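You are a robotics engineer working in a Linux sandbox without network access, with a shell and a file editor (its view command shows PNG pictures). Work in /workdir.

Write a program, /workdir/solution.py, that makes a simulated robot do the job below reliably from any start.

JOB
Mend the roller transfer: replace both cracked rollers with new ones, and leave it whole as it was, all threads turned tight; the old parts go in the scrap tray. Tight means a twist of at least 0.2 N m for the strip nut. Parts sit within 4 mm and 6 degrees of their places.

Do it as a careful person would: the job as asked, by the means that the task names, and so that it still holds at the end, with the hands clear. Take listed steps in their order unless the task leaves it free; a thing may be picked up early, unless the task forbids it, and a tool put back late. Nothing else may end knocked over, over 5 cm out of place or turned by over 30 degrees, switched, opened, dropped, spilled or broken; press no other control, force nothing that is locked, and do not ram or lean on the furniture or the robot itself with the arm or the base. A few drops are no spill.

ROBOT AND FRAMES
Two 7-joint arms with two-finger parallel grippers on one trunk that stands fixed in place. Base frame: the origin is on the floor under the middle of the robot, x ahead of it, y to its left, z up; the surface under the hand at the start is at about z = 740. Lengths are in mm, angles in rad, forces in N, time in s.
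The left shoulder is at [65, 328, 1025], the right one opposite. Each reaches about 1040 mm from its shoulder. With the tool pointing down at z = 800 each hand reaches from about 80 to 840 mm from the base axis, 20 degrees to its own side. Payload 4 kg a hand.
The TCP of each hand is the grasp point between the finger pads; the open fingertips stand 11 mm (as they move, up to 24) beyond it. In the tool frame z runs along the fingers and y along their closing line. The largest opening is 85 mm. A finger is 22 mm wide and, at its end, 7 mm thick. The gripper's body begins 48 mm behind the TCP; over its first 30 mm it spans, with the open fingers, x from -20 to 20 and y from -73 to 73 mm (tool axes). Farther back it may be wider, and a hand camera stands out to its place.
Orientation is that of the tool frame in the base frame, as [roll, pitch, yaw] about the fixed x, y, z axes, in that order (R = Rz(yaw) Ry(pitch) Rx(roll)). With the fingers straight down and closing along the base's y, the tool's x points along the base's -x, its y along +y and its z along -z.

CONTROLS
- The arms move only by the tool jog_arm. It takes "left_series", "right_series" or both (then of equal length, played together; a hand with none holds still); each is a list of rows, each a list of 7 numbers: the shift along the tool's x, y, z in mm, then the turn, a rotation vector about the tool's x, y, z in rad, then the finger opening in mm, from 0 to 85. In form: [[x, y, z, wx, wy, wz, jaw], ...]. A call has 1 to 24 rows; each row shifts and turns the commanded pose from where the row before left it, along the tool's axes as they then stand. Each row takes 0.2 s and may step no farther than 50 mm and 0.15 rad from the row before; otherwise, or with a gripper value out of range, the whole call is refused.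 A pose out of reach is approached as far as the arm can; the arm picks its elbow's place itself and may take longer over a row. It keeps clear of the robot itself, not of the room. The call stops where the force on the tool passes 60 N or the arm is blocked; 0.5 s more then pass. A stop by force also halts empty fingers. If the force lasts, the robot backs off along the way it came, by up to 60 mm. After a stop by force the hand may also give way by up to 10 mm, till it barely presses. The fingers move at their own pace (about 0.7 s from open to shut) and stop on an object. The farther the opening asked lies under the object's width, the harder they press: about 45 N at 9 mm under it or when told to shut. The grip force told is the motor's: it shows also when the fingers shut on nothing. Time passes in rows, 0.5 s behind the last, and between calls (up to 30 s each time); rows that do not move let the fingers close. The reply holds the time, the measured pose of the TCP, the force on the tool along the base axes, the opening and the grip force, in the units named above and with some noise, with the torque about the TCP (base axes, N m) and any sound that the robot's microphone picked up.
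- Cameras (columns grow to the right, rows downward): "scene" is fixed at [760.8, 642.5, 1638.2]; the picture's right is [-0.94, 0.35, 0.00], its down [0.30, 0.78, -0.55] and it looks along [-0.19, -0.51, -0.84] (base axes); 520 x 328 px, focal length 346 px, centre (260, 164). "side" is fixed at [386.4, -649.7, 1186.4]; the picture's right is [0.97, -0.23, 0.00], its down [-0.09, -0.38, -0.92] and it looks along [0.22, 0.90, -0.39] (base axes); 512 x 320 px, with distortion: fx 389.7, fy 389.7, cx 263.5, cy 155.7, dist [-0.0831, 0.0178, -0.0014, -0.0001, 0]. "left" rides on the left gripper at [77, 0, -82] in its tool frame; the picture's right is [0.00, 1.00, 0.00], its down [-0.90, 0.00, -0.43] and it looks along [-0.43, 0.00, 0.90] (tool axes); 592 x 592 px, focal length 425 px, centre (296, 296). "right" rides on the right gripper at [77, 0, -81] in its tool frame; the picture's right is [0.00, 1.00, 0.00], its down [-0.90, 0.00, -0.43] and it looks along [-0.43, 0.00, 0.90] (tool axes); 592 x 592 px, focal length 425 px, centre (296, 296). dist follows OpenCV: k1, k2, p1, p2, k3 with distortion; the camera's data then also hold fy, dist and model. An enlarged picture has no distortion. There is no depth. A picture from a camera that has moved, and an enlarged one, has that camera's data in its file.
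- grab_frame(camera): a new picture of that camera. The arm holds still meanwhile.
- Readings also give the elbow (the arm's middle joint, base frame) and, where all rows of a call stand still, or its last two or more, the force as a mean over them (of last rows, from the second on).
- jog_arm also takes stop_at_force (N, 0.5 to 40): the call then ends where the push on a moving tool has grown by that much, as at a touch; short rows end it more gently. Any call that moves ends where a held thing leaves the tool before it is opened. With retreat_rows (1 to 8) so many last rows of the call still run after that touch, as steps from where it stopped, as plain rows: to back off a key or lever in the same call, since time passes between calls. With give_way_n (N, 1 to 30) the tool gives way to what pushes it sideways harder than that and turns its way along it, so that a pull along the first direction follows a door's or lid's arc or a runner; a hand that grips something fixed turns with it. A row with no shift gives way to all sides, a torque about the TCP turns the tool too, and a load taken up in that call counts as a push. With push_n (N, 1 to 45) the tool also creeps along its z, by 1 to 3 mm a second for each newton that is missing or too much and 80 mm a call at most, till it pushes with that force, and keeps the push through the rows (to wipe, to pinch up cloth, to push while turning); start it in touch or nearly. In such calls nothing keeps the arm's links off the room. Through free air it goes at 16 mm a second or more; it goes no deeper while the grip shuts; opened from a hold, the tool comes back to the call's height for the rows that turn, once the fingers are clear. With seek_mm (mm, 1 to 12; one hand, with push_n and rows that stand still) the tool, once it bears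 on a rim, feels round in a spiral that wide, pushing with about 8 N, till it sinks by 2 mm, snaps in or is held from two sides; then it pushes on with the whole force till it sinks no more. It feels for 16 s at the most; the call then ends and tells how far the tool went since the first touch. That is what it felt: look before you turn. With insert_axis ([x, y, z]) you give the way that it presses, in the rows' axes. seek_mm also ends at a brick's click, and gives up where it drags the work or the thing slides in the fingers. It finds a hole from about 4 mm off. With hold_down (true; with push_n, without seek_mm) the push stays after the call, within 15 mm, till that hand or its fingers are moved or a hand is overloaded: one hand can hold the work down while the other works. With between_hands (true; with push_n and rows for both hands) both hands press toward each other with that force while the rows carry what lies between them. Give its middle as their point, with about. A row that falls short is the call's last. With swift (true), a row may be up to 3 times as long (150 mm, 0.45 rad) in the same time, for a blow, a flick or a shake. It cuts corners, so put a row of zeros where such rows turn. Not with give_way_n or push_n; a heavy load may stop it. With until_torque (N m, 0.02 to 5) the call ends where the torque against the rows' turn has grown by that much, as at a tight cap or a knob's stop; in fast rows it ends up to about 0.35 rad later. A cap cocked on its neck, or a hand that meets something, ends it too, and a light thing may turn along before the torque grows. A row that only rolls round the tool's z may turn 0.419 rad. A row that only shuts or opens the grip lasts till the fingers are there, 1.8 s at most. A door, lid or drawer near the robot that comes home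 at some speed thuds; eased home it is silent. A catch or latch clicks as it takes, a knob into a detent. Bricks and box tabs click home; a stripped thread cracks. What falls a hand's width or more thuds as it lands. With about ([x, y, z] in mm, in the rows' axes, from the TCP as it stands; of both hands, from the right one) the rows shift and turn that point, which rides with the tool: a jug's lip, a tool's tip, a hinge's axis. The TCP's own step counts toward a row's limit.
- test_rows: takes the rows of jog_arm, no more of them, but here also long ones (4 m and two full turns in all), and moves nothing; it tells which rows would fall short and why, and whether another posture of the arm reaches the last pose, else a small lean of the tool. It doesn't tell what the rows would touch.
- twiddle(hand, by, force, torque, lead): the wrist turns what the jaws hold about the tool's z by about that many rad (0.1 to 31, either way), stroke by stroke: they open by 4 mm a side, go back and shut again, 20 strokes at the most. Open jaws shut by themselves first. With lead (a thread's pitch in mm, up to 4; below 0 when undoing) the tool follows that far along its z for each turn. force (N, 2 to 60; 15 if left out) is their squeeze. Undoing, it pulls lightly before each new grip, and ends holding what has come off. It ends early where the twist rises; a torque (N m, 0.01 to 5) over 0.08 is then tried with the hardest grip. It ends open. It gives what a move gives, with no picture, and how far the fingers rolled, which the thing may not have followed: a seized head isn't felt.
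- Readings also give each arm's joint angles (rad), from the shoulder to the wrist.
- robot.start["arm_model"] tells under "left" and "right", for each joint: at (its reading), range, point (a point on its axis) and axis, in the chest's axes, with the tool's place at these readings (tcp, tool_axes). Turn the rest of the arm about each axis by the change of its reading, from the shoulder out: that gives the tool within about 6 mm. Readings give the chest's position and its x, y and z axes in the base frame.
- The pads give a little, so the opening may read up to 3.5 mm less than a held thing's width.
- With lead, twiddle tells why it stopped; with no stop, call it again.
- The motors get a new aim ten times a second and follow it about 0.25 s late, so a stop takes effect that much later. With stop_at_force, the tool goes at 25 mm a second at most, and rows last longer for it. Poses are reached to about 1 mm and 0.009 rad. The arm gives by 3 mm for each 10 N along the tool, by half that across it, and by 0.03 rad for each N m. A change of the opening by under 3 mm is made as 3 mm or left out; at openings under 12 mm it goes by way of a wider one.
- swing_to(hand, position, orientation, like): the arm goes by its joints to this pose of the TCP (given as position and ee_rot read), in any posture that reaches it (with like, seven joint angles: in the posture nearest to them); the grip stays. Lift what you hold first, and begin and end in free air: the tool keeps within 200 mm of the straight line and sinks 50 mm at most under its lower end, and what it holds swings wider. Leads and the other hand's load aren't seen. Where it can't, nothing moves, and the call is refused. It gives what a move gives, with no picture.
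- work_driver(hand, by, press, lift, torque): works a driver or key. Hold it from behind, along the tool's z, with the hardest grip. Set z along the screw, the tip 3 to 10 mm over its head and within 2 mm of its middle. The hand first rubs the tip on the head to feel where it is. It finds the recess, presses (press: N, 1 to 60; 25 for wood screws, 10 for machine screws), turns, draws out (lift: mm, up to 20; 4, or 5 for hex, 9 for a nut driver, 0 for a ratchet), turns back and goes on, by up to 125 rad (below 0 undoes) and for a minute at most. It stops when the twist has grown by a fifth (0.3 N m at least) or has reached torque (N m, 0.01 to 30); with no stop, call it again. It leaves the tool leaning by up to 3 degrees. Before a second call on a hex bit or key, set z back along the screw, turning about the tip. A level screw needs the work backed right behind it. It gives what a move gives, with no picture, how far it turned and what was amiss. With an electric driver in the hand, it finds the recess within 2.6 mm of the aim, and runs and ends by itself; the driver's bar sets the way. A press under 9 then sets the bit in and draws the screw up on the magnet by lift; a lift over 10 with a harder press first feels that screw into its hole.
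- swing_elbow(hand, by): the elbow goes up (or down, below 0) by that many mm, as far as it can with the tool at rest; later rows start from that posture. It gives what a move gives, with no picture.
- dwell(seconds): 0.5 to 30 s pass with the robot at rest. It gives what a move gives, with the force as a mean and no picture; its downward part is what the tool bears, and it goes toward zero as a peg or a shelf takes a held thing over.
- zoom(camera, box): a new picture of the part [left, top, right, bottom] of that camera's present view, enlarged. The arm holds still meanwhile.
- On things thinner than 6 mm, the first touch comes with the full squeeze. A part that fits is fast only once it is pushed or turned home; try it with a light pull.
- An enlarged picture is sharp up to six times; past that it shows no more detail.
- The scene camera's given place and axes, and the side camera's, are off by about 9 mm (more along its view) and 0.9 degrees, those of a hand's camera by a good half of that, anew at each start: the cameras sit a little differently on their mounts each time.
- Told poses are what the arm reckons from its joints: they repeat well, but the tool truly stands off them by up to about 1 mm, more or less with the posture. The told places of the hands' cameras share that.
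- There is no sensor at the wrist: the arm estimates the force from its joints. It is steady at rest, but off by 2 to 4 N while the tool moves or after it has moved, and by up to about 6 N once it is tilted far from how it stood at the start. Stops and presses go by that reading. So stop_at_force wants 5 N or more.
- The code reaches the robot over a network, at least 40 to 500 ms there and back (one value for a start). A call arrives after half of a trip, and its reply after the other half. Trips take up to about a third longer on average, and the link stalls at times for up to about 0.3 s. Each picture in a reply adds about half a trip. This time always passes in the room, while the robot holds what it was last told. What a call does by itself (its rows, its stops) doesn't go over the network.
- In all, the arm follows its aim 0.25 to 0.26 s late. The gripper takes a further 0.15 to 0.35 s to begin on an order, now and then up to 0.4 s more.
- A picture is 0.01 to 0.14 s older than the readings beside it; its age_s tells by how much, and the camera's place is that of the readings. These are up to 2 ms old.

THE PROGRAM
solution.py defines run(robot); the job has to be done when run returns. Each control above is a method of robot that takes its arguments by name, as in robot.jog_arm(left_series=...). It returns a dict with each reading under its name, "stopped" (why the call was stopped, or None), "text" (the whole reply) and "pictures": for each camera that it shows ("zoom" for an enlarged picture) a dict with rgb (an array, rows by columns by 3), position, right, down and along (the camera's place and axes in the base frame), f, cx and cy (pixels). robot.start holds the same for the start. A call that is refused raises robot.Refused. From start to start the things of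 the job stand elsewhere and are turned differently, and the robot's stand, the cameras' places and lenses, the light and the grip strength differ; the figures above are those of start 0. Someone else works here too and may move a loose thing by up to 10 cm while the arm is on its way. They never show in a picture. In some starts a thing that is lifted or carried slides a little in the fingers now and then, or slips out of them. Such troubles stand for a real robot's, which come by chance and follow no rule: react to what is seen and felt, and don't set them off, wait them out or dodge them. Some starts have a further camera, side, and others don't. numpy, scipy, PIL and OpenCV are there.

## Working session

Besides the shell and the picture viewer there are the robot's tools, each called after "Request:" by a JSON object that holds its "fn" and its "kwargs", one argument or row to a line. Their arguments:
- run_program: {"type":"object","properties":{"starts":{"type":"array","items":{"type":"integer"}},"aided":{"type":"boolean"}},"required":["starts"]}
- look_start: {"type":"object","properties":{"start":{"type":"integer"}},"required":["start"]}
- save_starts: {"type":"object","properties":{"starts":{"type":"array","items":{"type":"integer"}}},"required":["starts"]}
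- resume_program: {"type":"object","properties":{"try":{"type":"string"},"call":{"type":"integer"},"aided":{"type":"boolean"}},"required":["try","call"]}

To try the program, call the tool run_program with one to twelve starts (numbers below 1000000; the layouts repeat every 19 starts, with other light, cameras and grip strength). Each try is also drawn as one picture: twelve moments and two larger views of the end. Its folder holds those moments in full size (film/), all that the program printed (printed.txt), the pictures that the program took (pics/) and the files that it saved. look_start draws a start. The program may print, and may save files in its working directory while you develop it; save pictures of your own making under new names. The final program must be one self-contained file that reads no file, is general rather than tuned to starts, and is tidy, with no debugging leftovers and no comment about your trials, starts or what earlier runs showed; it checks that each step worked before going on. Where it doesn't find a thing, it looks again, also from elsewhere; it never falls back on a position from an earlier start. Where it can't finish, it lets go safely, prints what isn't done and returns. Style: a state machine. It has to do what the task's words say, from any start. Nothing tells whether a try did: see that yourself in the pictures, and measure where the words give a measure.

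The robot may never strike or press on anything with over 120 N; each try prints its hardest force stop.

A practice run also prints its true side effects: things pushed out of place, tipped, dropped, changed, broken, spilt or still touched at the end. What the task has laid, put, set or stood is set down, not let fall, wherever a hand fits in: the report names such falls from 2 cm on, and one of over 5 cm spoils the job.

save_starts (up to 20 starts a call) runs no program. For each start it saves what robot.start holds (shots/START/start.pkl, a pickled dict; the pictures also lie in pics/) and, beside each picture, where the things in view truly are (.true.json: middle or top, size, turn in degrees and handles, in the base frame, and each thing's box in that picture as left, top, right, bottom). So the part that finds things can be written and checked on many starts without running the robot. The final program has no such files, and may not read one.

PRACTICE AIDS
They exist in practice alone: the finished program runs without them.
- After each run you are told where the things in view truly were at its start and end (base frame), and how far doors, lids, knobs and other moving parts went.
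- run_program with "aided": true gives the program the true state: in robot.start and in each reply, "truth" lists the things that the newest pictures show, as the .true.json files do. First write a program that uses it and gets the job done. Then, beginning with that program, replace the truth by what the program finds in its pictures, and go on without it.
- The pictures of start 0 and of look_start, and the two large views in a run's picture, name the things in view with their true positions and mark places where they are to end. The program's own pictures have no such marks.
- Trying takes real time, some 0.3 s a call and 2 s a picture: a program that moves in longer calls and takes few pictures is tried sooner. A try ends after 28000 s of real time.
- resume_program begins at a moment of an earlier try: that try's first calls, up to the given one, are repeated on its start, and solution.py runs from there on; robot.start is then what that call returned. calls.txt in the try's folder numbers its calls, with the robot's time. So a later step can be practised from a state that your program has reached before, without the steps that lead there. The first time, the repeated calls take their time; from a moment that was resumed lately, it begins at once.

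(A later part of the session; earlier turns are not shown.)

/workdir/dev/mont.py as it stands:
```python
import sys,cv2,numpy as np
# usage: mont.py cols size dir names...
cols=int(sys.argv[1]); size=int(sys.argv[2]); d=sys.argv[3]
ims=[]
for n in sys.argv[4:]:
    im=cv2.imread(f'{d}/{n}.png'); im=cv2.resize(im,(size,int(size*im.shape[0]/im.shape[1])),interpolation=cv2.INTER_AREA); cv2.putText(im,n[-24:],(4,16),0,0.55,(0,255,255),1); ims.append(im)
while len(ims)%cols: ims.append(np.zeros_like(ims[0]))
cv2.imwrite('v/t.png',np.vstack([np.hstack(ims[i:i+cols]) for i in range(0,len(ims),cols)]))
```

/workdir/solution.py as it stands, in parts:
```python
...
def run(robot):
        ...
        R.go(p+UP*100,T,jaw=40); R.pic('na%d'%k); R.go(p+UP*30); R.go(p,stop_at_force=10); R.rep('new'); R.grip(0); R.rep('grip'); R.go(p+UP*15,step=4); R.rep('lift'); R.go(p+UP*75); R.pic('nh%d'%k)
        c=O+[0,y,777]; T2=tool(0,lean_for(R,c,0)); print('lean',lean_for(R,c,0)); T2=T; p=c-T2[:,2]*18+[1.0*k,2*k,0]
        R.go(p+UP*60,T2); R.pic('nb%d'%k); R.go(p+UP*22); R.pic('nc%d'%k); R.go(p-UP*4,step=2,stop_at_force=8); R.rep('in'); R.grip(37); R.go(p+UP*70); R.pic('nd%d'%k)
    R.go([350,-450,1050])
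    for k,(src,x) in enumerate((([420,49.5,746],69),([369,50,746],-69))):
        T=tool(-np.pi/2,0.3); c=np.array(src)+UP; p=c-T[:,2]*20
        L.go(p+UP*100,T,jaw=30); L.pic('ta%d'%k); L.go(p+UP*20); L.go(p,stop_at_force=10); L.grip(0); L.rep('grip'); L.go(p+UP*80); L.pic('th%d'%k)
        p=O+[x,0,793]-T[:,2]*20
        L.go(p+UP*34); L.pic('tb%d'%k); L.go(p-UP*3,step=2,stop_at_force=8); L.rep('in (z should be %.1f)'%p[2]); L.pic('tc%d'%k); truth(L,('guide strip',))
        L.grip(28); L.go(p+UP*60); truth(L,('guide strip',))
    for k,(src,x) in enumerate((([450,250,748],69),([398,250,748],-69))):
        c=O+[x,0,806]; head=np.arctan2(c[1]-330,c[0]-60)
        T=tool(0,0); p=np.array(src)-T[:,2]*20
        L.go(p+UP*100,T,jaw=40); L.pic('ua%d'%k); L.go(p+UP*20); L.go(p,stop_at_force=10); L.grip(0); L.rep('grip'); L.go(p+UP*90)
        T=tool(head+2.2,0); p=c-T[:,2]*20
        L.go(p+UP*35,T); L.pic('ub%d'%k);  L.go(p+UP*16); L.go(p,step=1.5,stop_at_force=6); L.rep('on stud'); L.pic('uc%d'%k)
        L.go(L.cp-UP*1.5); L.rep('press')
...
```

Request:
{"fn": "resume_program", "kwargs": {
  "try": "009_start4",
  "call": 134,
  "aided": true
}}

```text
start 4: the program ran to its end; ended at 821 s after 240 calls; force stops 0; side effects: none; picture: runs/010_start4/film.png
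truly, at the start (base frame, mm): white roller middle [570.0, 160.0, 777.0], turned -90.0 degrees; white roller middle [600.0, -213.0, 765.0], turned -90.0 degrees; white roller middle [570.0, 72.0, 777.0], turned -90.0 degrees; white roller middle [570.0, 28.0, 777.0], turned -90.0 degrees; white roller middle [600.0, -266.0, 765.0], turned -90.0 degrees; white roller middle [570.0, -60.0, 777.0], turned -90.0 degrees; guide strip middle [501.0, 50.0, 792.0], turned -90.0 degrees; guide strip middle [639.0, 50.0, 792.0], turned -90.0 degrees; strip nut middle [501.0, 50.0, 805.0], turned -90.0 degrees; strip nut middle [639.0, 50.0, 805.0], turned -90.0 degrees; cracked roller middle [570.0, 116.0, 777.0], turned -90.0 degrees; cracked roller middle [570.0, -16.0, 777.0], turned -90.0 degrees; scrap tray top [542.0, 356.0, 744.0], turned -71.0 degrees; scrap tray middle [542.0, 356.0, 760.0], turned -71.0 degrees; leaflet middle [891.0, 125.0, 873.0], turned -95.0 degrees
truly, at the end (base frame, mm): white roller middle [570.0, 161.0, 777.0], turned -90.0 degrees; white roller middle [570.0, 117.0, 777.0], turned -90.0 degrees; white roller middle [570.0, 73.0, 777.0], turned -90.0 degrees; white roller middle [569.0, 29.0, 777.0], turned -90.0 degrees; white roller middle [572.0, -15.0, 777.0], turned -90.0 degrees; white roller middle [570.0, -59.0, 777.0], turned -90.0 degrees; guide strip middle [424.0, 50.0, 747.0], turned -87.0 degrees; guide strip middle [625.0, 57.0, 797.0], turned -91.0 degrees; strip nut middle [501.0, 50.0, 805.0], turned -19.0 degrees; strip nut middle [639.0, 50.0, 806.0], turned -37.0 degrees; cracked roller middle [523.0, 348.0, 783.0], turned -161.0 degrees; cracked roller middle [569.0, 365.0, 783.0], turned -161.0 degrees; scrap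 tray top [542.0, 356.0, 744.0], turned -71.0 degrees; scrap tray middle [542.0, 356.0, 760.0], turned -71.0 degrees; leaflet middle [891.0, 125.0, 873.0], turned -95.0 degrees
, -0.1, 1.0] M [-0.15, -0.23, 0.6] w 24.8 40.6 
  tight 10 t 796.9 l [501.5  49.6 823.6] err [ 0.45 -0.31 -0.63] [ 0.51 -0.15  1.2 ] F [0.8, 1.3, -0.7] M [-0.3, 0.05, 0.7] w 25.2 40.9 
  tight 11 t 798.6 l [501.5  50.  823.6] err [ 0.45  0.09 -0.63] [ 0.5  -0.23  1.32] F [-0.1, -0.3, -0.1] M [0.04, -0.18, 0.63] w 25.2 40.8 
  TRUTH [('strip nut', [501.0, 50.0, 805.0], -20.0, 0)]
  tight 12 t 800.1 l [501.4  49.5 823.6] err [ 0.35 -0.41 -0.63] [ 0.42 -0.29  1.38] F [1.8, 0.2, 1.3] M [0.03, -0.24, 0.48] w 25.6 40.8 
  tight 13 t 801.0 l [501.4  49.3 823.5] err [ 0.35 -0.61 -0.73] [ 0.81 -0.1   1.09] F [-0.8, 1.2, 1.9] M [-0.25, -0.41, 0.46] w 25.6 40.8 
  tight 14 t 802.0 l [501.5  49.4 823.5] err [ 0.45 -0.51 -0.73] [ 0.55 -0.    0.98] F [-1.2, -0.9, -0.3] M [0.12, -0.29, 0.41] w 25.6 40.8 
  TRUTH [('strip nut', [501.0, 50.0, 805.0], -20.0, 0)]
  tight 15 t 803.5 l [501.3  49.  823.6] err [ 0.25 -0.91 -0.63] [ 0.44 -0.17  1.09] F [-0.9, 2.3, 0.9] M [-0.46, -0.18, 0.35] w 25.9 40.9 
  tight 16 t 804.5 l [501.2  48.9 823.6] err [ 0.15 -1.01 -0.63] [ 0.46 -0.27  0.75] F [0.7, -1.9, 0.3] M [-0.15, -0.18, 0.36] w 25.9 40.7 
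  tight 17 t 805.4 l [501.3  49.3 823.6] err [ 0.25 -0.61 -0.63] [ 0.34 -0.24  1.03] F [-0.8, -0.9, 0.6] M [-0.15, -0.36, 0.25] w 25.9 41.0 
  TRUTH [('strip nut', [501.0, 50.0, 805.0], -20.0, 0)]
  tight 18 t 806.9 l [501.5  49.6 823.6] err [ 0.45 -0.31 -0.63] [ 0.44 -0.3   0.63] F [-0.7, -2.1, 0.4] M [0.2, -0.3, 0.23] w 25.6 41.1 
  tight 19 t 807.9 l [501.4  49.5 823.6] err [ 0.35 -0.41 -0.63] [ 0.42 -0.32  0.63] F [-0.7, -0.7, -0.2] M [0.08, -0.37, 0.27] w 25.6 40.8 
  tight 20 t 808.8 l [501.4  49.3 823.6] err [ 0.35 -0.61 -0.63] [ 0.72 -0.04  0.46] F [-0.8, 0.4, 0.5] M [-0.09, -0.27, 0.11] w 25.6 40.5 
  TRUTH [('strip nut', [501.0, 50.0, 805.0], -19.0, 0)]
  tight 21 t 810.4 l [501.5  49.5 823.6] err [ 0.45 -0.41 -0.63] [ 0.7 -0.2  0.4] F [0.6, -1.5, 1.3] M [0.15, 0.08, 0.03] w 25.2 41.0 
  tight 22 t 811.3 l [501.5  49.7 823.6] err [ 0.45 -0.21 -0.63] [ 0.3  -0.09  0.4 ] F [-1.7, 1.9, -1.2] M [-0.37, -0.43, 0.08] w 24.8 41.1 
  tight 23 t 812.3 l [501.4  49.5 823.7] err [ 0.35 -0.41 -0.53] [ 0.25 -0.15  0.12] F [-0.5, 1.8, 0.9] M [-0.38, -0.09, 0.0] w 24.8 40.8 
  TRUTH [('strip nut', [501.0, 50.0, 805.0], -19.0, 0)]
  tight 24 t 813.7 l [501.5  49.7 823.7] err [ 0.45 -0.21 -0.53] [ 0.21 -0.21  0.4 ] F [-2.0, 1.3, 1.1] M [-0.24, -0.43, -0.08] w 24.4 40.9 
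  TRUTH [('strip nut', [501.0, 50.0, 805.0], -19.0, 0)]
wall 734.8537561893463
```

```bash
cd /workdir; cut -c1-165 runs/010_start4/printed.txt | sed "s/stopped in row/S/; s/the force on the tool changed by as much as was asked.*//; s/('strip nut', //; s/('guide strip', //g" | grep -v "^  >>" | head -86
```

```text
roller t 336.1 l [570.2 116.1 794.7] err [ 0.17  0.08 -0.25] [ 0.29 -0.   -0.29] F [-1.9, 1.1, 0.5] M [-0.19, -0.24, 0.03] w 37.6 0.0 
grip t 337.4 l [570.3 116.1 795.2] err [0.27 0.08 0.25] [ 0.29 -0.   -0.29] F [-1.8, 1.1, 1.9] M [-0.22, -0.1, 0.01] w 25.9 40.8 
lift t 339.0 l [570.2 116.2 810.6] err [0.18 0.19 0.65] [ 0.18  0.   -0.29] F [0.6, 1.5, -3.1] M [-0.25, 0.08, -0.04] w 25.9 40.8 
   RESYNC [ 4.97  0.21 14.71]
down t 346.3 l [522.2 351.5 797.3] err [0. 0. 0.] [0. 0. 0.] F [1.4, 1.4, 4.4] M [-0.31, 0.24, 0.0] w 25.6 40.7 S 3 (left hand): the force on the tool c
roller t 356.6 l [570.  -15.6 793.8] err [-0.03  0.44 -1.15] [0.18 0.11 0.1 ] F [0.5, 1.0, 1.5] M [-0.1, 0.05, 0.16] w 36.4 0.1 
grip t 358.4 l [570.1 -15.9 794.1] err [ 0.07  0.14 -0.85] [ 0.18 -0.01  0.1 ] F [-1.0, -1.2, 0.6] M [0.02, -0.29, 0.0] w 25.6 40.9 
lift t 360.0 l [570.2 -15.6 808.7] err [ 0.17  0.35 -1.25] [0.18 0.11 0.15] F [-0.1, 0.3, -3.5] M [0.0, -0.03, -0.12] w 25.6 40.5 
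   RESYNC [ 4.24  0.19 14.79]
down t 367.2 l [568.7 367.7 797.4] err [0. 0. 0.] [0. 0. 0.] F [-1.9, -1.0, 2.2] M [0.06, -0.42, 0.11] w 25.6 41.1 S 3 (left hand): the force on the too
swing t 383.7 r [ 570.2 -200.1  999.9] err [ 0.2 -0.1 -0.1] [ 0.2  -0.06 -0.07] F [-0.6, -1.8, 0.5] M [0.26, -0.36, 0.03] w 85.2 0.0 
   want [ 0.3   0.42  0.03  1.5   0.05  1.04 -0.3 ] got [0.286, 0.417, 0.012, 1.497, 0.054, 1.033, -0.298]
new t 389.2 r [ 600.  -213.8  783.1] err [-0.04 -0.3   0.12] [ 0.09 -0.   -0.11] F [0.1, -0.8, 1.0] M [0.04, -0.34, -0.14] w 40.0 0.0 
grip t 391.0 r [ 600.  -213.8  783. ] err [-0.04 -0.3   0.02] [ 0.09 -0.   -0.11] F [0.1, -0.7, 1.3] M [0.05, -0.27, -0.13] w 25.6 40.6 
lift t 392.6 r [ 600.3 -213.3  798. ] err [0.26 0.2  0.02] [ 0.09 -0.11 -0.11] F [0.8, -1.4, -0.7] M [0.24, -0.04, -0.2] w 25.6 40.4 
lean 0.0
in t 402.4 r [570.1 116.  795.2] err [ 0.06  0.   -0.  ] [ 0.09 -0.11  0.  ] F [-1.5, -1.7, 1.6] M [0.23, -0.35, -0.04] w 25.6 40.9 S 13 (right hand): t
new t 411.6 r [ 600.2 -266.1  782.8] err [ 0.16 -0.1  -0.2 ] [ 0.09 -0.   -0.11] F [0.2, -0.6, 1.0] M [0.05, -0.21, 0.07] w 40.4 0.0 
grip t 413.0 r [ 600.3 -266.1  783. ] err [ 0.26 -0.1  -0.  ] [ 0.09 -0.   -0.11] F [1.0, -0.7, 5.4] M [0.02, 0.28, 0.05] w 25.6 40.9 
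lift t 414.6 r [ 599.4 -266.2  798.2] err [-0.64 -0.2   0.2 ] [ 0.09 -0.   -0.11] F [1.3, -0.1, -0.8] M [0.18, -0.01, -0.14] w 25.6 40.7 
lean 0.0
in t 424.1 r [571.4 -15.4 795.1] err [ 0.36 -1.4  -0.  ] [ 0.03 -0.   -0.  ] F [-1.4, -3.2, 1.8] M [0.15, -0.24, 0.05] w 25.6 41.0 S 14 (right hand): th
grip t 439.6 l [417.4  56.6 766.7] err [-2.58  1.14  0.56] [ 0.16 -0.08 -0.16] F [-0.5, 2.0, 4.2] M [-0.18, -0.02, 0.0] w 13.9 41.3 
in (z should be 812.1) t 446.6 l [637.7  54.7 838. ] err [-1.27 -1.23 -0.01] [ 0.16  0.1  -0.22] F [-2.1, -0.6, 1.3] M [0.23, -0.3, 0.12] w 13.9 41.0 S 
  TRUTH [[369.0, 50.0, 746.0], -90.0, 0), [637.0, 47.0, 817.0], -90.0, 0)]
  TRUTH [[369.0, 50.0, 746.0], -90.0, 0), [627.0, 50.0, 797.0], -90.0, 90)]
grip t 457.3 l [367.6  55.8 766.9] err [-1.38 -0.06  0.83] [ 0.05  0.21 -0.25] F [-1.1, 0.3, 1.1] M [0.07, -0.35, 0.13] w 13.9 40.7 
in (z should be 812.1) t 463.0 l [499.6  55.6 838.3] err [-1.37 -0.31 -0.  ] [ 0.16  0.21 -0.25] F [-0.2, 1.7, 1.7] M [0.0, -0.1, 0.1] w 13.9 40.8 S 7 (
  TRUTH [[499.0, 49.0, 817.0], -90.0, 0), [627.0, 50.0, 797.0], -90.0, 90)]
  TRUTH [[424.0, 50.0, 747.0], -87.0, 90), [627.0, 50.0, 797.0], -90.0, 90)]
grip t 474.8 l [449.5 250.3 768.9] err [-0.52  0.31  0.86] [ 0.21  0.21 -0.12] F [1.8, 1.4, 0.6] M [-0.15, 0.18, 0.11] w 24.0 40.5 
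on stud t 482.9 l [638.   49.  840.4] err [-0.98 -1.04  0.  ] [ 0.1   0.09 -0.24] F [-0.4, -0.5, 1.2] M [0.14, -0.05, 0.04] w 24.0 41.3 S 5 (left hand):
press t 484.4 l [638.2  49.  840.4] err [-0.78 -1.04  1.5 ] [ 0.1   0.09 -0.24] F [-0.3, -0.4, 2.7] M [0.14, -0.05, 0.04] w 24.0 40.5 
do 0 t 491.9 l [640.1  50.3 838.5] err [1.12 0.36 0.3 ] [ 0.07  0.14 -0.41] F [2.4, 3.0, 0.2] M [-0.11, -0.39, -0.06] w 24.0 40.8 
  TRUTH [[638.0, 50.0, 817.0], 96.0, 1)]
do 1 t 509.4 l [639.6  49.6 838.1] err [ 0.6  -0.34  0.6 ] [ 0.1  -0.01 -0.01] F [2.2, 2.1, 1.5] M [-0.22, -0.5, -0.03] w 25.9 40.8 
  TRUTH [[639.0, 50.0, 811.0], -157.0, 0)]
do 2 t 524.1 l [638.8  49.3 836.7] err [-0.18 -0.61 -0.1 ] [ 0.13 -0.02 -0.01] F [3.7, -0.5, -0.2] M [-0.04, -0.38, 0.03] w 24.0 40.7 
  TRUTH [[639.0, 50.0, 810.0], -40.0, 0)]
do 3 t 538.6 l [639.4  49.7 836.5] err [ 0.5  -0.17  0.4 ] [ 0.19 -0.32 -0.35] F [4.9, -0.2, 1.3] M [-0.03, -0.19, 0.01] w 25.6 40.8 
  TRUTH [[639.0, 50.0, 809.0], 68.0, 0)]
do 4 t 557.6 l [638.4  48.9 835.4] err [-0.51 -0.93  0.  ] [ 0.16 -0.18 -0.24] F [2.9, -0.9, 0.2] M [0.03, -0.05, 0.14] w 24.0 40.7 
  TRUTH [[639.0, 50.0, 809.0], -175.0, 0)]
do 5 t 571.9 l [639.9  49.9 834.3] err [ 1.02  0.1  -0.4 ] [ 0.17 -0.1  -0.18] F [2.6, 1.3, -0.1] M [-0.32, -0.35, 0.02] w 25.6 40.8 
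  TRUTH [[639.0, 50.0, 808.0], -68.0, 0)]
do 6 t 586.8 l [639.9  49.8 833.9] err [ 1.1  0.  -0.1] [ 0.31 -0.21 -0.29] F [3.5, 1.0, 0.9] M [-0.1, -0.42, 0.08] w 24.0 40.8 
  TRUTH [[639.0, 50.0, 807.0], 50.0, 0)]
do 7 t 602.2 l [639.5  49.9 833.6] err [0.72 0.12 0.3 ] [ 0.14 -0.26 -0.18] F [2.8, 1.0, 0.5] M [-0.1, -0.35, 0.08] w 25.6 40.7 
  TRUTH [[639.0, 50.0, 807.0], 157.0, 0)]
do 8 t 617.5 l [639.8  48.  832.5] err [ 0.59 -1.72 -0.3 ] [ 0.18 -0.19 -0.  ] F [-0.2, 0.9, 0.4] M [-0.22, -0.02, -0.05] w 24.0 40.9 S 22 (left hand): 
  TRUTH [[639.0, 50.0, 806.0], -10.0, 0)]
  tight 0 t 619.0 l [639.8  48.  832.5] err [ 0.59 -1.72 -0.3 ] [ 0.17 -0.19  0.34] F [-0.2, 2.0, -0.4] M [-0.28, -0.15, 0.12] w 24.0 41.2 
  tight 1 t 619.9 l [639.7  48.  832.5] err [ 0.49 -1.72 -0.3 ] [ 0.16 -0.19  0.46] F [-1.0, 2.9, -0.2] M [-0.31, -0.21, 0.22] w 24.0 40.8 
  tight 2 t 620.9 l [639.7  48.  832.5] err [ 0.49 -1.72 -0.3 ] [ 0.14 -0.14  0.34] F [-2.2, 1.7, 1.2] M [-0.16, -0.4, 0.12] w 24.0 40.8 
  TRUTH [[639.0, 50.0, 806.0], -17.0, 0)]
  tight 3 t 622.4 l [639.6  48.  832.5] err [ 0.39 -1.72 -0.3 ] [ 0.13 -0.2   0.46] F [-0.8, 0.6, -0.9] M [-0.02, -0.12, 0.16] w 24.0 40.4 
  tight 4 t 623.3 l [639.5  48.  832.5] err [ 0.29 -1.72 -0.3 ] [ 0.12 -0.14  0.23] F [-1.1, 0.2, 0.6] M [0.03, -0.12, 0.22] w 24.0 41.1 
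  tight 5 t 624.3 l [639.5  48.  832.5] err [ 0.29 -1.72 -0.3 ] [ 0.11 -0.2   0.23] F [-0.8, 2.5, -0.9] M [-0.33, -0.25, 0.18] w 24.0 40.8 
  TRUTH [[639.0, 50.0, 806.0], -24.0, 0)]
  tight 6 t 625.8 l [639.5  48.  832.4] err [ 0.29 -1.72 -0.4 ] [ 0.1  -0.2   0.23] F [-1.1, 1.6, -1.7] M [-0.32, -0.4, 0.13] w 24.0 40.6 
  tight 7 t 626.7 l [639.4  48.1 832.4] err [ 0.19 -1.62 -0.4 ] [ 0.08 -0.2   0.28] F [0.8, -0.3, -1.4] M [0.08, 0.08, 0.17] w 24.0 41.0 
  tight 8 t 627.7 l [639.3  48.1 832.4] err [ 0.09 -1.62 -0.4 ] [ 0.07 -0.19  0.23] F [0.5, 0.6, -2.8] M [-0.06, 0.04, 0.14] w 24.0 40.8 
  TRUTH [[639.0, 50.0, 806.0], -31.0, 0)]
  tight 9 t 629.1 l [639.3  48.1 832.4] err [ 0.09 -1.62 -0.4 ] [ 0.08 -0.08  0.51] F [0.0, 1.6, 0.5] M [-0.34, 0.07, 0.17] w 24.0 40.6 
  tight 10 t 630.1 l [639.3  48.1 832.4] err [ 0.09 -1.62 -0.4 ] [ 0.07 -0.08  0.4 ] F [-0.6, 2.5, 1.9] M [-0.36, -0.02, 0.07] w 24.0 40.5 
  tight 11 t 631.1 l [639.1  48.4 832.3] err [-0.11 -1.32 -0.5 ] [ 0.06 -0.08  0.28] F [-0.7, -0.1, 0.5] M [0.13, -0.16, 0.1] w 24.0 40.8 
  TRUTH [[639.0, 50.0, 806.0], -37.0, 0)]
  TRUTH [[639.0, 50.0, 806.0], -37.0, 0)]
grip t 644.6 l [397.8 248.6 767.8] err [-0.18 -1.38 -0.16] [ 0.18 -0.19 -0.  ] F [-0.7, 1.6, 1.7] M [-0.16, -0.32, 0.13] w 24.0 40.6 
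on stud t 652.9 l [501.5  48.9 831.8] err [ 0.46 -1.13 -0.  ] [ 0.4  -0.43 -0.06] F [0.3, 1.8, 0.7] M [-0.24, -0.17, 0.01] w 24.0 40.7 S 8 (left hand): 
press t 654.4 l [501.5  48.9 831.8] err [ 0.46 -1.13  1.5 ] [ 0.4  -0.37  0.05] F [1.6, 3.3, 2.9] M [-0.23, -0.15, 0.0] w 24.0 40.7 
do 0 t 663.6 l [501.8  49.6 831.1] err [ 0.84 -0.46  1.5 ] [ 0.25 -0.54  0.28] F [0.7, 3.5, 1.0] M [-0.09, -0.18, 0.0] w 24.0 41.3 
  TRUTH [[501.0, 50.0, 811.0], 89.0, 0)]
do 1 t 681.1 l [502.7  50.2 828.3] err [ 1.79  0.17 -0.6 ] [ 0.27 -0.41 -0.12] F [-0.1, 4.0, 0.2] M [-0.36, -0.45, 0.11] w 25.6 40.6 
  TRUTH [[501.0, 50.0, 810.0], -163.0, 0)]
do 2 t 695.6 l [502.4  49.9 827.7] err [ 1.46 -0.12 -0.5 ] [ 0.13 -0.38 -0.  ] F [2.2, 2.5, 0.7] M [0.04, -0.12, 0.08] w 24.0 41.2 
  TRUTH [[501.0, 50.0, 809.0], -47.0, 0)]
do 3 t 710.3 l [502.9  50.1 827.2] err [ 1.97  0.08 -0.3 ] [ 0.17 -0.49 -0.12] F [0.3, 3.6, -1.9] M [-0.32, -0.29, 0.1] w 25.6 40.8 
  TRUTH [[501.0, 50.0, 809.0], 60.0, 0)]
do 4 t 724.7 l [502.   49.9 826.5] err [ 1.05 -0.17 -0.3 ] [ 0.24 -0.34 -0.  ] F [-1.4, 3.2, 0.5] M [-0.16, -0.53, 0.08] w 24.0 40.8 
  TRUTH [[501.0, 50.0, 808.0], 178.0, 0)]
do 5 t 743.0 l [502.5  50.  825.6] err [ 1.55 -0.04 -0.5 ] [ 0.33 -0.55  0.17] F [-0.8, 3.5, -0.1] M [-0.27, -0.42, 0.06] w 25.6 40.9 
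  TRUTH [[501.0, 50.0, 807.0], -75.0, 0)]
do 6 t 757.5 l [502.2  49.8 824.8] err [ 1.21 -0.23 -0.6 ] [ 0.26 -0.39  0.06] F [1.5, 2.5, 2.1] M [-0.05, -0.21, 0.12] w 24.0 40.5 
  TRUTH [[501.0, 50.0, 807.0], 43.0, 0)]
do 7 t 771.9 l [502.6  50.1 824.5] err [ 1.65  0.1  -0.2 ] [ 0.35 -0.61 -0.12] F [-0.3, 2.7, -0.4] M [-0.09, -0.4, 0.04] w 25.6 41.1 
```

```bash
cd /workdir; python3 dev/mont.py 4 400 runs/010_start4 ca0 ch0 ct0 cd0 cd1 nc0 ta0 th0 tb0 tc0 ta1 th1
```

```text
(no output)
```

View /workdir/v/t.png

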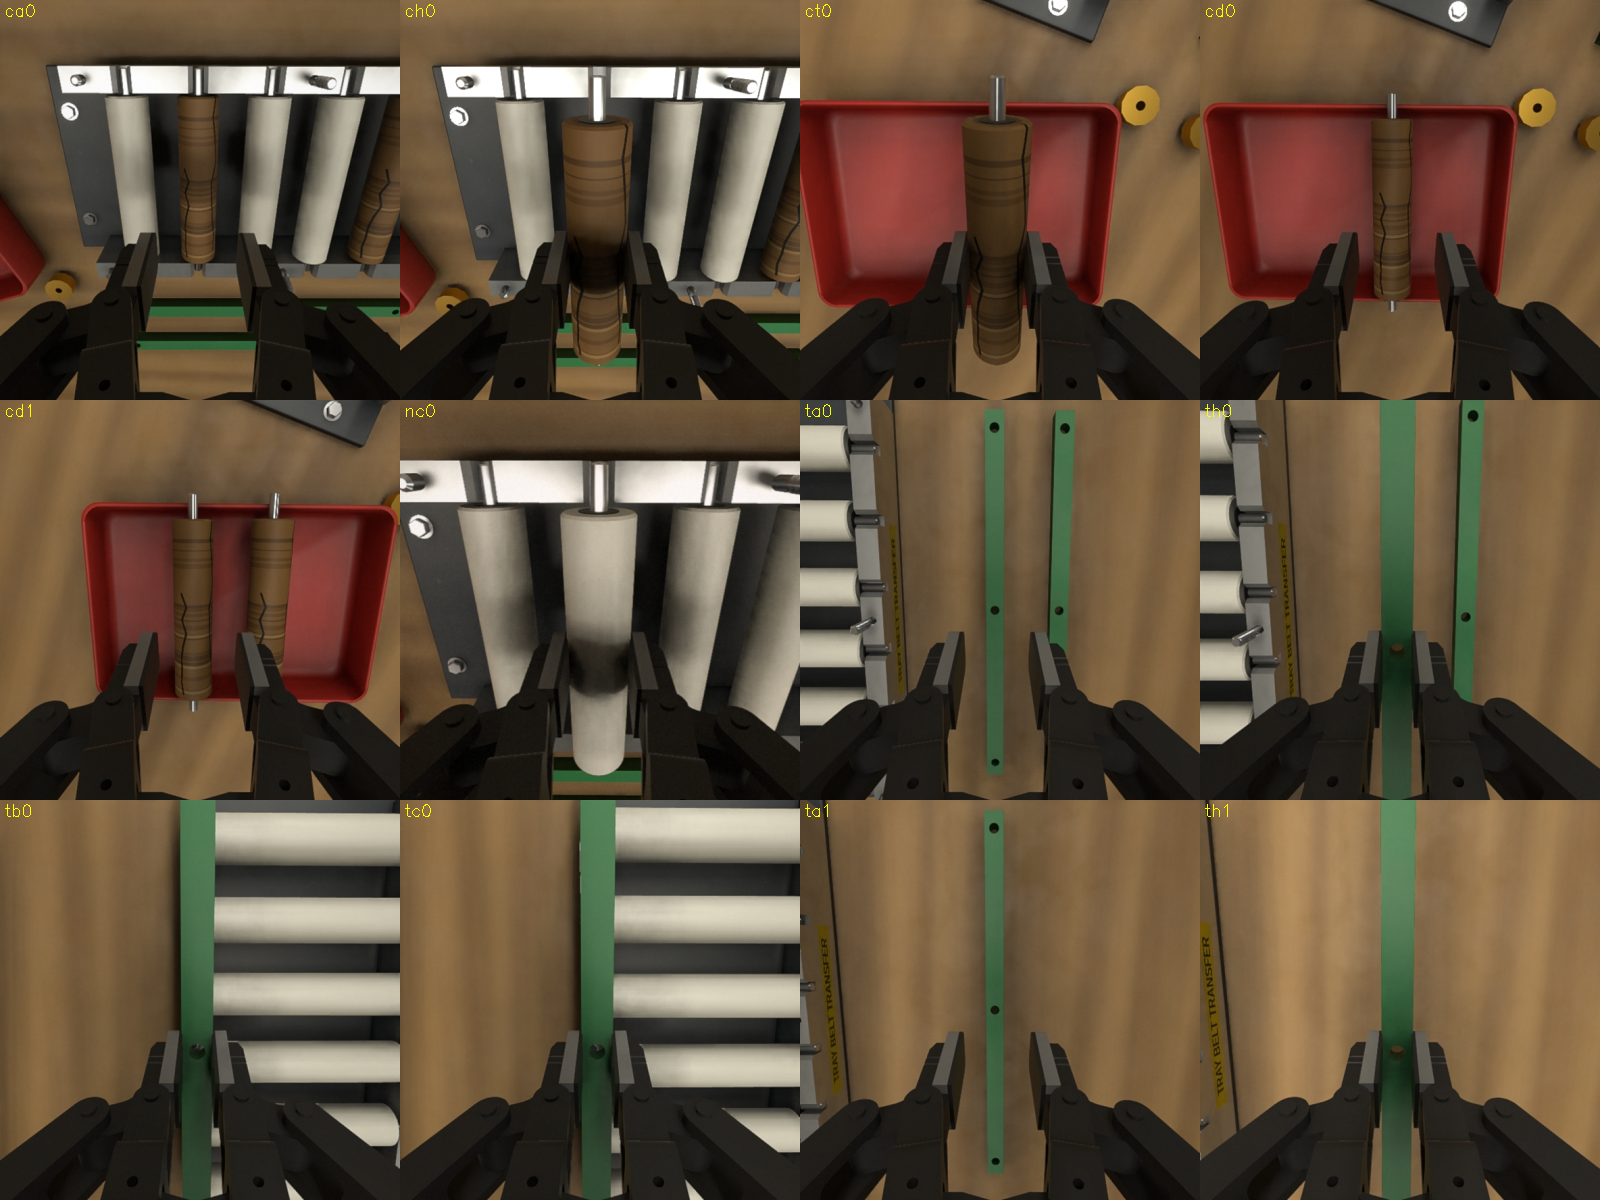

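```bash
cd /workdir; cut -c1-150 runs/010_start4/printed.txt | sed "s/stopped in row/S/; s/the force on the tool changed by as much as was asked.*//; s/('strip nut', //; s/('guide strip', //g" | grep -v "^  >>" | sed -n 87,108p; grep "^  >>" runs/010_start4/printed.txt | cut -c1-200 | sort | uniq -c | sort -rn | head -8; grep -n "" runs/010_start4/calls.txt | sed -n '195,222p' | tr '\n' ';'
```

```text
  TRUTH [[501.0, 50.0, 806.0], 150.0, 0)]
do 8 t 784.2 l [501.5  49.2 824.1] err [ 0.45 -0.71 -0.13] [ 0.56 -0.04  0.  ] F [-1.5, 1.2, -1.1] M [-0.14, -0.3, -0.16] w 24.0 40.9 S 2
  TRUTH [[501.0, 50.0, 805.0], -6.0, 0)]
  tight 0 t 785.6 l [501.5  49.2 824.1] err [ 0.45 -0.71 -0.13] [ 0.51 -0.07  0.69] F [-0.2, 0.5, 0.0] M [-0.2, -0.12, 0.2] w 24.0 41.0 
  tight 1 t 786.6 l [501.5  49.2 824.1] err [ 0.45 -0.71 -0.13] [ 0.5  -0.09  0.92] F [-0.1, 0.1, 1.1] M [-0.24, -0.16, 0.26] w 24.0 41.0 
  tight 2 t 787.6 l [501.5  49.2 824.1] err [ 0.45 -0.71 -0.13] [ 0.56 -0.1   0.8 ] F [-0.7, -1.0, 0.6] M [-0.02, -0.17, 0.35] w 24.0 40.7 
  TRUTH [[501.0, 50.0, 805.0], -11.0, 0)]
  tight 3 t 789.0 l [501.5  49.2 824.1] err [ 0.45 -0.71 -0.13] [ 0.55 -0.12  0.8 ] F [-0.8, -1.3, 2.0] M [0.05, -0.22, 0.35] w 24.0 40.4 
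  tight 4 t 790.0 l [501.5  49.2 824. ] err [ 0.45 -0.71 -0.23] [ 0.55 -0.14  0.75] F [-1.1, 0.0, 0.9] M [-0.04, -0.32, 0.41] w 24.0 40.6 
  tight 5 t 791.0 l [501.5  49.2 824. ] err [ 0.45 -0.71 -0.23] [ 0.53 -0.05  0.75] F [-0.7, -0.6, 0.8] M [-0.09, -0.17, 0.39] w 24.0 41.5 
  TRUTH [[501.0, 50.0, 805.0], -18.0, 0)]
  tight 6 t 792.4 l [501.5  49.3 824. ] err [ 0.45 -0.61 -0.23] [ 0.41 -0.07  1.09] F [-0.9, 1.0, 0.1] M [-0.15, -0.19, 0.36] w 24.0 41.1 
  tight 7 t 793.4 l [501.5  49.4 823.9] err [ 0.45 -0.51 -0.33] [ 0.41 -0.2   1.32] F [-1.9, 0.1, 0.5] M [-0.16, -0.42, 0.61] w 24.4 40.6 
  tight 8 t 794.4 l [501.5  49.5 823.9] err [ 0.45 -0.41 -0.33] [ 0.4  -0.22  1.6 ] F [-2.9, 0.2, 0.5] M [-0.09, -0.53, 0.73] w 24.4 40.7 
  TRUTH [[501.0, 50.0, 805.0], -20.0, 0)]
  tight 9 t 795.8 l [501.5  49.7 823.7] err [ 0.45 -0.21 -0.53] [ 0.39 -0.24  1.43] F [-0.8, -0.1, 1.0] M [-0.15, -0.23, 0.6] w 24.8 40.6 
  tight 10 t 796.9 l [501.5  49.6 823.6] err [ 0.45 -0.31 -0.63] [ 0.51 -0.15  1.2 ] F [0.8, 1.3, -0.7] M [-0.3, 0.05, 0.7] w 25.2 40.9 
  tight 11 t 798.6 l [501.5  50.  823.6] err [ 0.45  0.09 -0.63] [ 0.5  -0.23  1.32] F [-0.1, -0.3, -0.1] M [0.04, -0.18, 0.63] w 25.2 40.8 
  TRUTH [[501.0, 50.0, 805.0], -20.0, 0)]
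  tight 12 t 800.1 l [501.4  49.5 823.6] err [ 0.35 -0.41 -0.63] [ 0.42 -0.29  1.38] F [1.8, 0.2, 1.3] M [0.03, -0.24, 0.48] w 25.6 40.8 
  tight 13 t 801.0 l [501.4  49.3 823.5] err [ 0.35 -0.61 -0.73] [ 0.81 -0.1   1.09] F [-0.8, 1.2, 1.9] M [-0.25, -0.41, 0.46] w 25.6 40.8 
  tight 14 t 802.0 l [501.5  49.4 823.5] err [ 0.45 -0.51 -0.73] [ 0.55 -0.    0.98] F [-1.2, -0.9, -0.3] M [0.12, -0.29, 0.41] w 25.6 40.8 
      2   >> ["stopped in row 7 (left hand): the force on the tool changed by as much as was asked; the commanded pose now lies on the row's line, as far along as the tool got"]
      2   >> ["stopped in row 3 (left hand): the force on the tool changed by as much as was asked; the commanded pose now lies on the row's line, as far along as the tool got"]
      1   >> ['stopped in row 22 (left hand): the torque grew by the amount asked; the commanded pose is now the measured one']
      1   >> ['stopped in row 21 (left hand): the torque grew by the amount asked; the commanded pose is now the measured one']
      1   >> ["stopped in row 8 (left hand): the force on the tool changed by as much as was asked; the commanded pose now lies on the row's line, as far along as the tool got"]
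      1   >> ["stopped in row 5 (left hand): the force on the tool changed by as much as was asked; the commanded pose now lies on the row's line, as far along as the tool got"]
      1   >> ["stopped in row 14 (right hand): the force on the tool changed by as much as was asked; the commanded pose now lies on the row's line, as far along as the tool got"]
      1   >> ["stopped in row 13 (right hand): the force on the tool changed by as much as was asked; the commanded pose now lies on the row's line, as far along as the tool got"]
195:195 426.6 s jog_arm;196:196 426.9 s grab_frame;197:197 430.4 s jog_arm;198:198 434.4 s jog_arm;199:199 434.7 s grab_frame;200:200 436.0 s jog_arm;201:201 437.6 s jog_arm;202:202 439.6 s jog_arm;203:203 441.5 s jog_arm;204:204 441.8 s grab_frame;205:205 443.9 s jog_arm;206:206 444.2 s grab_frame;207:207 446.6 s jog_arm;208:208 446.8 s grab_frame;209:209 447.3 s grab_frame;210:210 448.9 s jog_arm;211:211 449.8 s jog_arm;212:212 450.1 s grab_frame;213:213 452.5 s jog_arm;214:214 452.7 s grab_frame;215:215 454.1 s jog_arm;216:216 455.7 s jog_arm;217:217 457.3 s jog_arm;218:218 458.5 s jog_arm;219:219 458.8 s grab_frame;220:220 460.3 s jog_arm;221:221 460.6 s grab_frame;222:222 463.0 s jog_arm;
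```

```bash
cd /workdir; cat > dev/vis0.py <<'EOF'
import numpy as np, cv2, pickle
from scipy.spatial.transform import Rotation as Rot
np.set_printoptions(precision=2, suppress=True, linewidth=200)
UP=np.array([0,0,1.])
def rot(v): return cv2.Rodrigues(np.asarray(v,float))[0]
def Rz(a): return rot([0,0,a])
class View:
    def __init__(s,p,mount=np.zeros(6)):
        s.rgb=p['rgb'].astype(np.float32); s.f=p['f']; s.c=np.array([p['cx'],p['cy']],float)
        A=np.stack([p['right'],p['down'],p['along']],1); u,_,vt=np.linalg.svd(A); s.R0=u@vt; s.p0=np.array(p['position'],float)
        s.set(mount); s.maps={}; s.raw=p
    def set(s,m): s.R=s.R0@rot(m[3:]); s.p=s.p0+s.R0@m[:3]
    def project(s,X):
        d=(np.asarray(X,float)-s.p)@s.R
        return s.c+s.f*d[...,:2]/d[...,2:]
    def hit(s,uv,z):
        uv=np.asarray(uv,float); d=np.concatenate([(uv-s.c)/s.f,np.ones(uv.shape[:-1]+(1,))],-1)@s.R.T
        return s.p+d*((z-s.p[2])/d[...,2:])
    def bird(s,z,x0,x1,y0,y1,res):
        xs=np.arange(x0,x1,res); ys=np.arange(y0,y1,res); X,Y=np.meshgrid(xs,ys,indexing='ij')
        uv=(s.project(np.stack([X,Y,np.full_like(X,z)],-1))-0.5).astype(np.float32)
        return cv2.remap(s.rgb,uv[...,0],uv[...,1],cv2.INTER_CUBIC).clip(0,255).astype(np.uint8)
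def load(run,n,m=np.zeros(6)): return View(pickle.load(open(f'/workdir/runs/{run}/{n}.pkl','rb')),m)
EOF
python3 - <<'EOF'
import sys; sys.path.insert(0,'dev')
from vis0 import *
for n in ['barez1_stud','bare1']:
    p=pickle.load(open(f'runs/009_start4/{n}.pkl','rb')); print({k:v for k,v in p.items() if k not in('rgb','truth')})
v=load('009_start4','bare1'); P,R=v.raw['tool']; print(R.T@(v.p0-P)); print(np.round(R.T@v.R0,4).tolist())
for r in ('009_start4','009_start9','009_start2'):
  print([np.round(load(r,'cal%d'%k).raw['tool'][1].T@(load(r,'cal%d'%k).p0-load(r,'cal%d'%k).raw['tool'][0]),1).tolist() for k in range(4)])
EOF
python3 dev/mont.py 5 320 runs/009_start9 cal0 cal1 cal2 cal3 cal4 cal5 cal6 cal7 cal8 sa0
```

```text
{'position': array([648.2,  49.3, 941.7]), 'right': array([ 0., -1.,  0.]), 'down': array([-0.9 , -0.  ,  0.43]), 'along': array([-0.43, -0.  , -0.9 ]), 'f': 2286.1, 'cx': 312.1, 'cy': -511.3, 'age_s': 0.029, 'tool': (array([570.3,  49.4, 859.6]), array([[ 1.,  0.,  0.],
       [ 0., -1., -0.],
       [ 0.,  0., -1.]])), 'width': 34.8, 'hand': 'left'}
{'position': array([648.3,  49.2, 941.9]), 'right': array([ 0., -1.,  0.]), 'down': array([-0.9 , -0.  ,  0.43]), 'along': array([-0.43, -0.  , -0.9 ]), 'f': 424.8, 'cx': 296.0, 'cy': 296.0, 'age_s': 0.014, 'tool': (array([570.3,  49.4, 859.6]), array([[ 1.,  0.,  0.],
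       [ 0., -1., -0.],
       [ 0.,  0., -1.]])), 'width': 34.8, 'hand': 'left'}
[ 78.16   0.64 -82.14]
[[-0.0001, -0.9028, -0.43], [1.0, -0.0001, -0.0002], [0.0002, -0.43, 0.9028]]
[[78.1, 0.9, -81.7], [78.3, 0.8, -81.3], [78.1, 1.4, -81.6], [76.4, 1.5, -82.1]]
[[75.9, -0.1, -82.3], [76.3, -0.6, -82.1], [75.8, -0.5, -81.6], [76.9, -0.4, -81.5]]
[[77.9, 0.4, -81.8], [77.6, 0.7, -81.5], [77.8, 0.1, -81.6], [76.5, 1.1, -82.4]]
```

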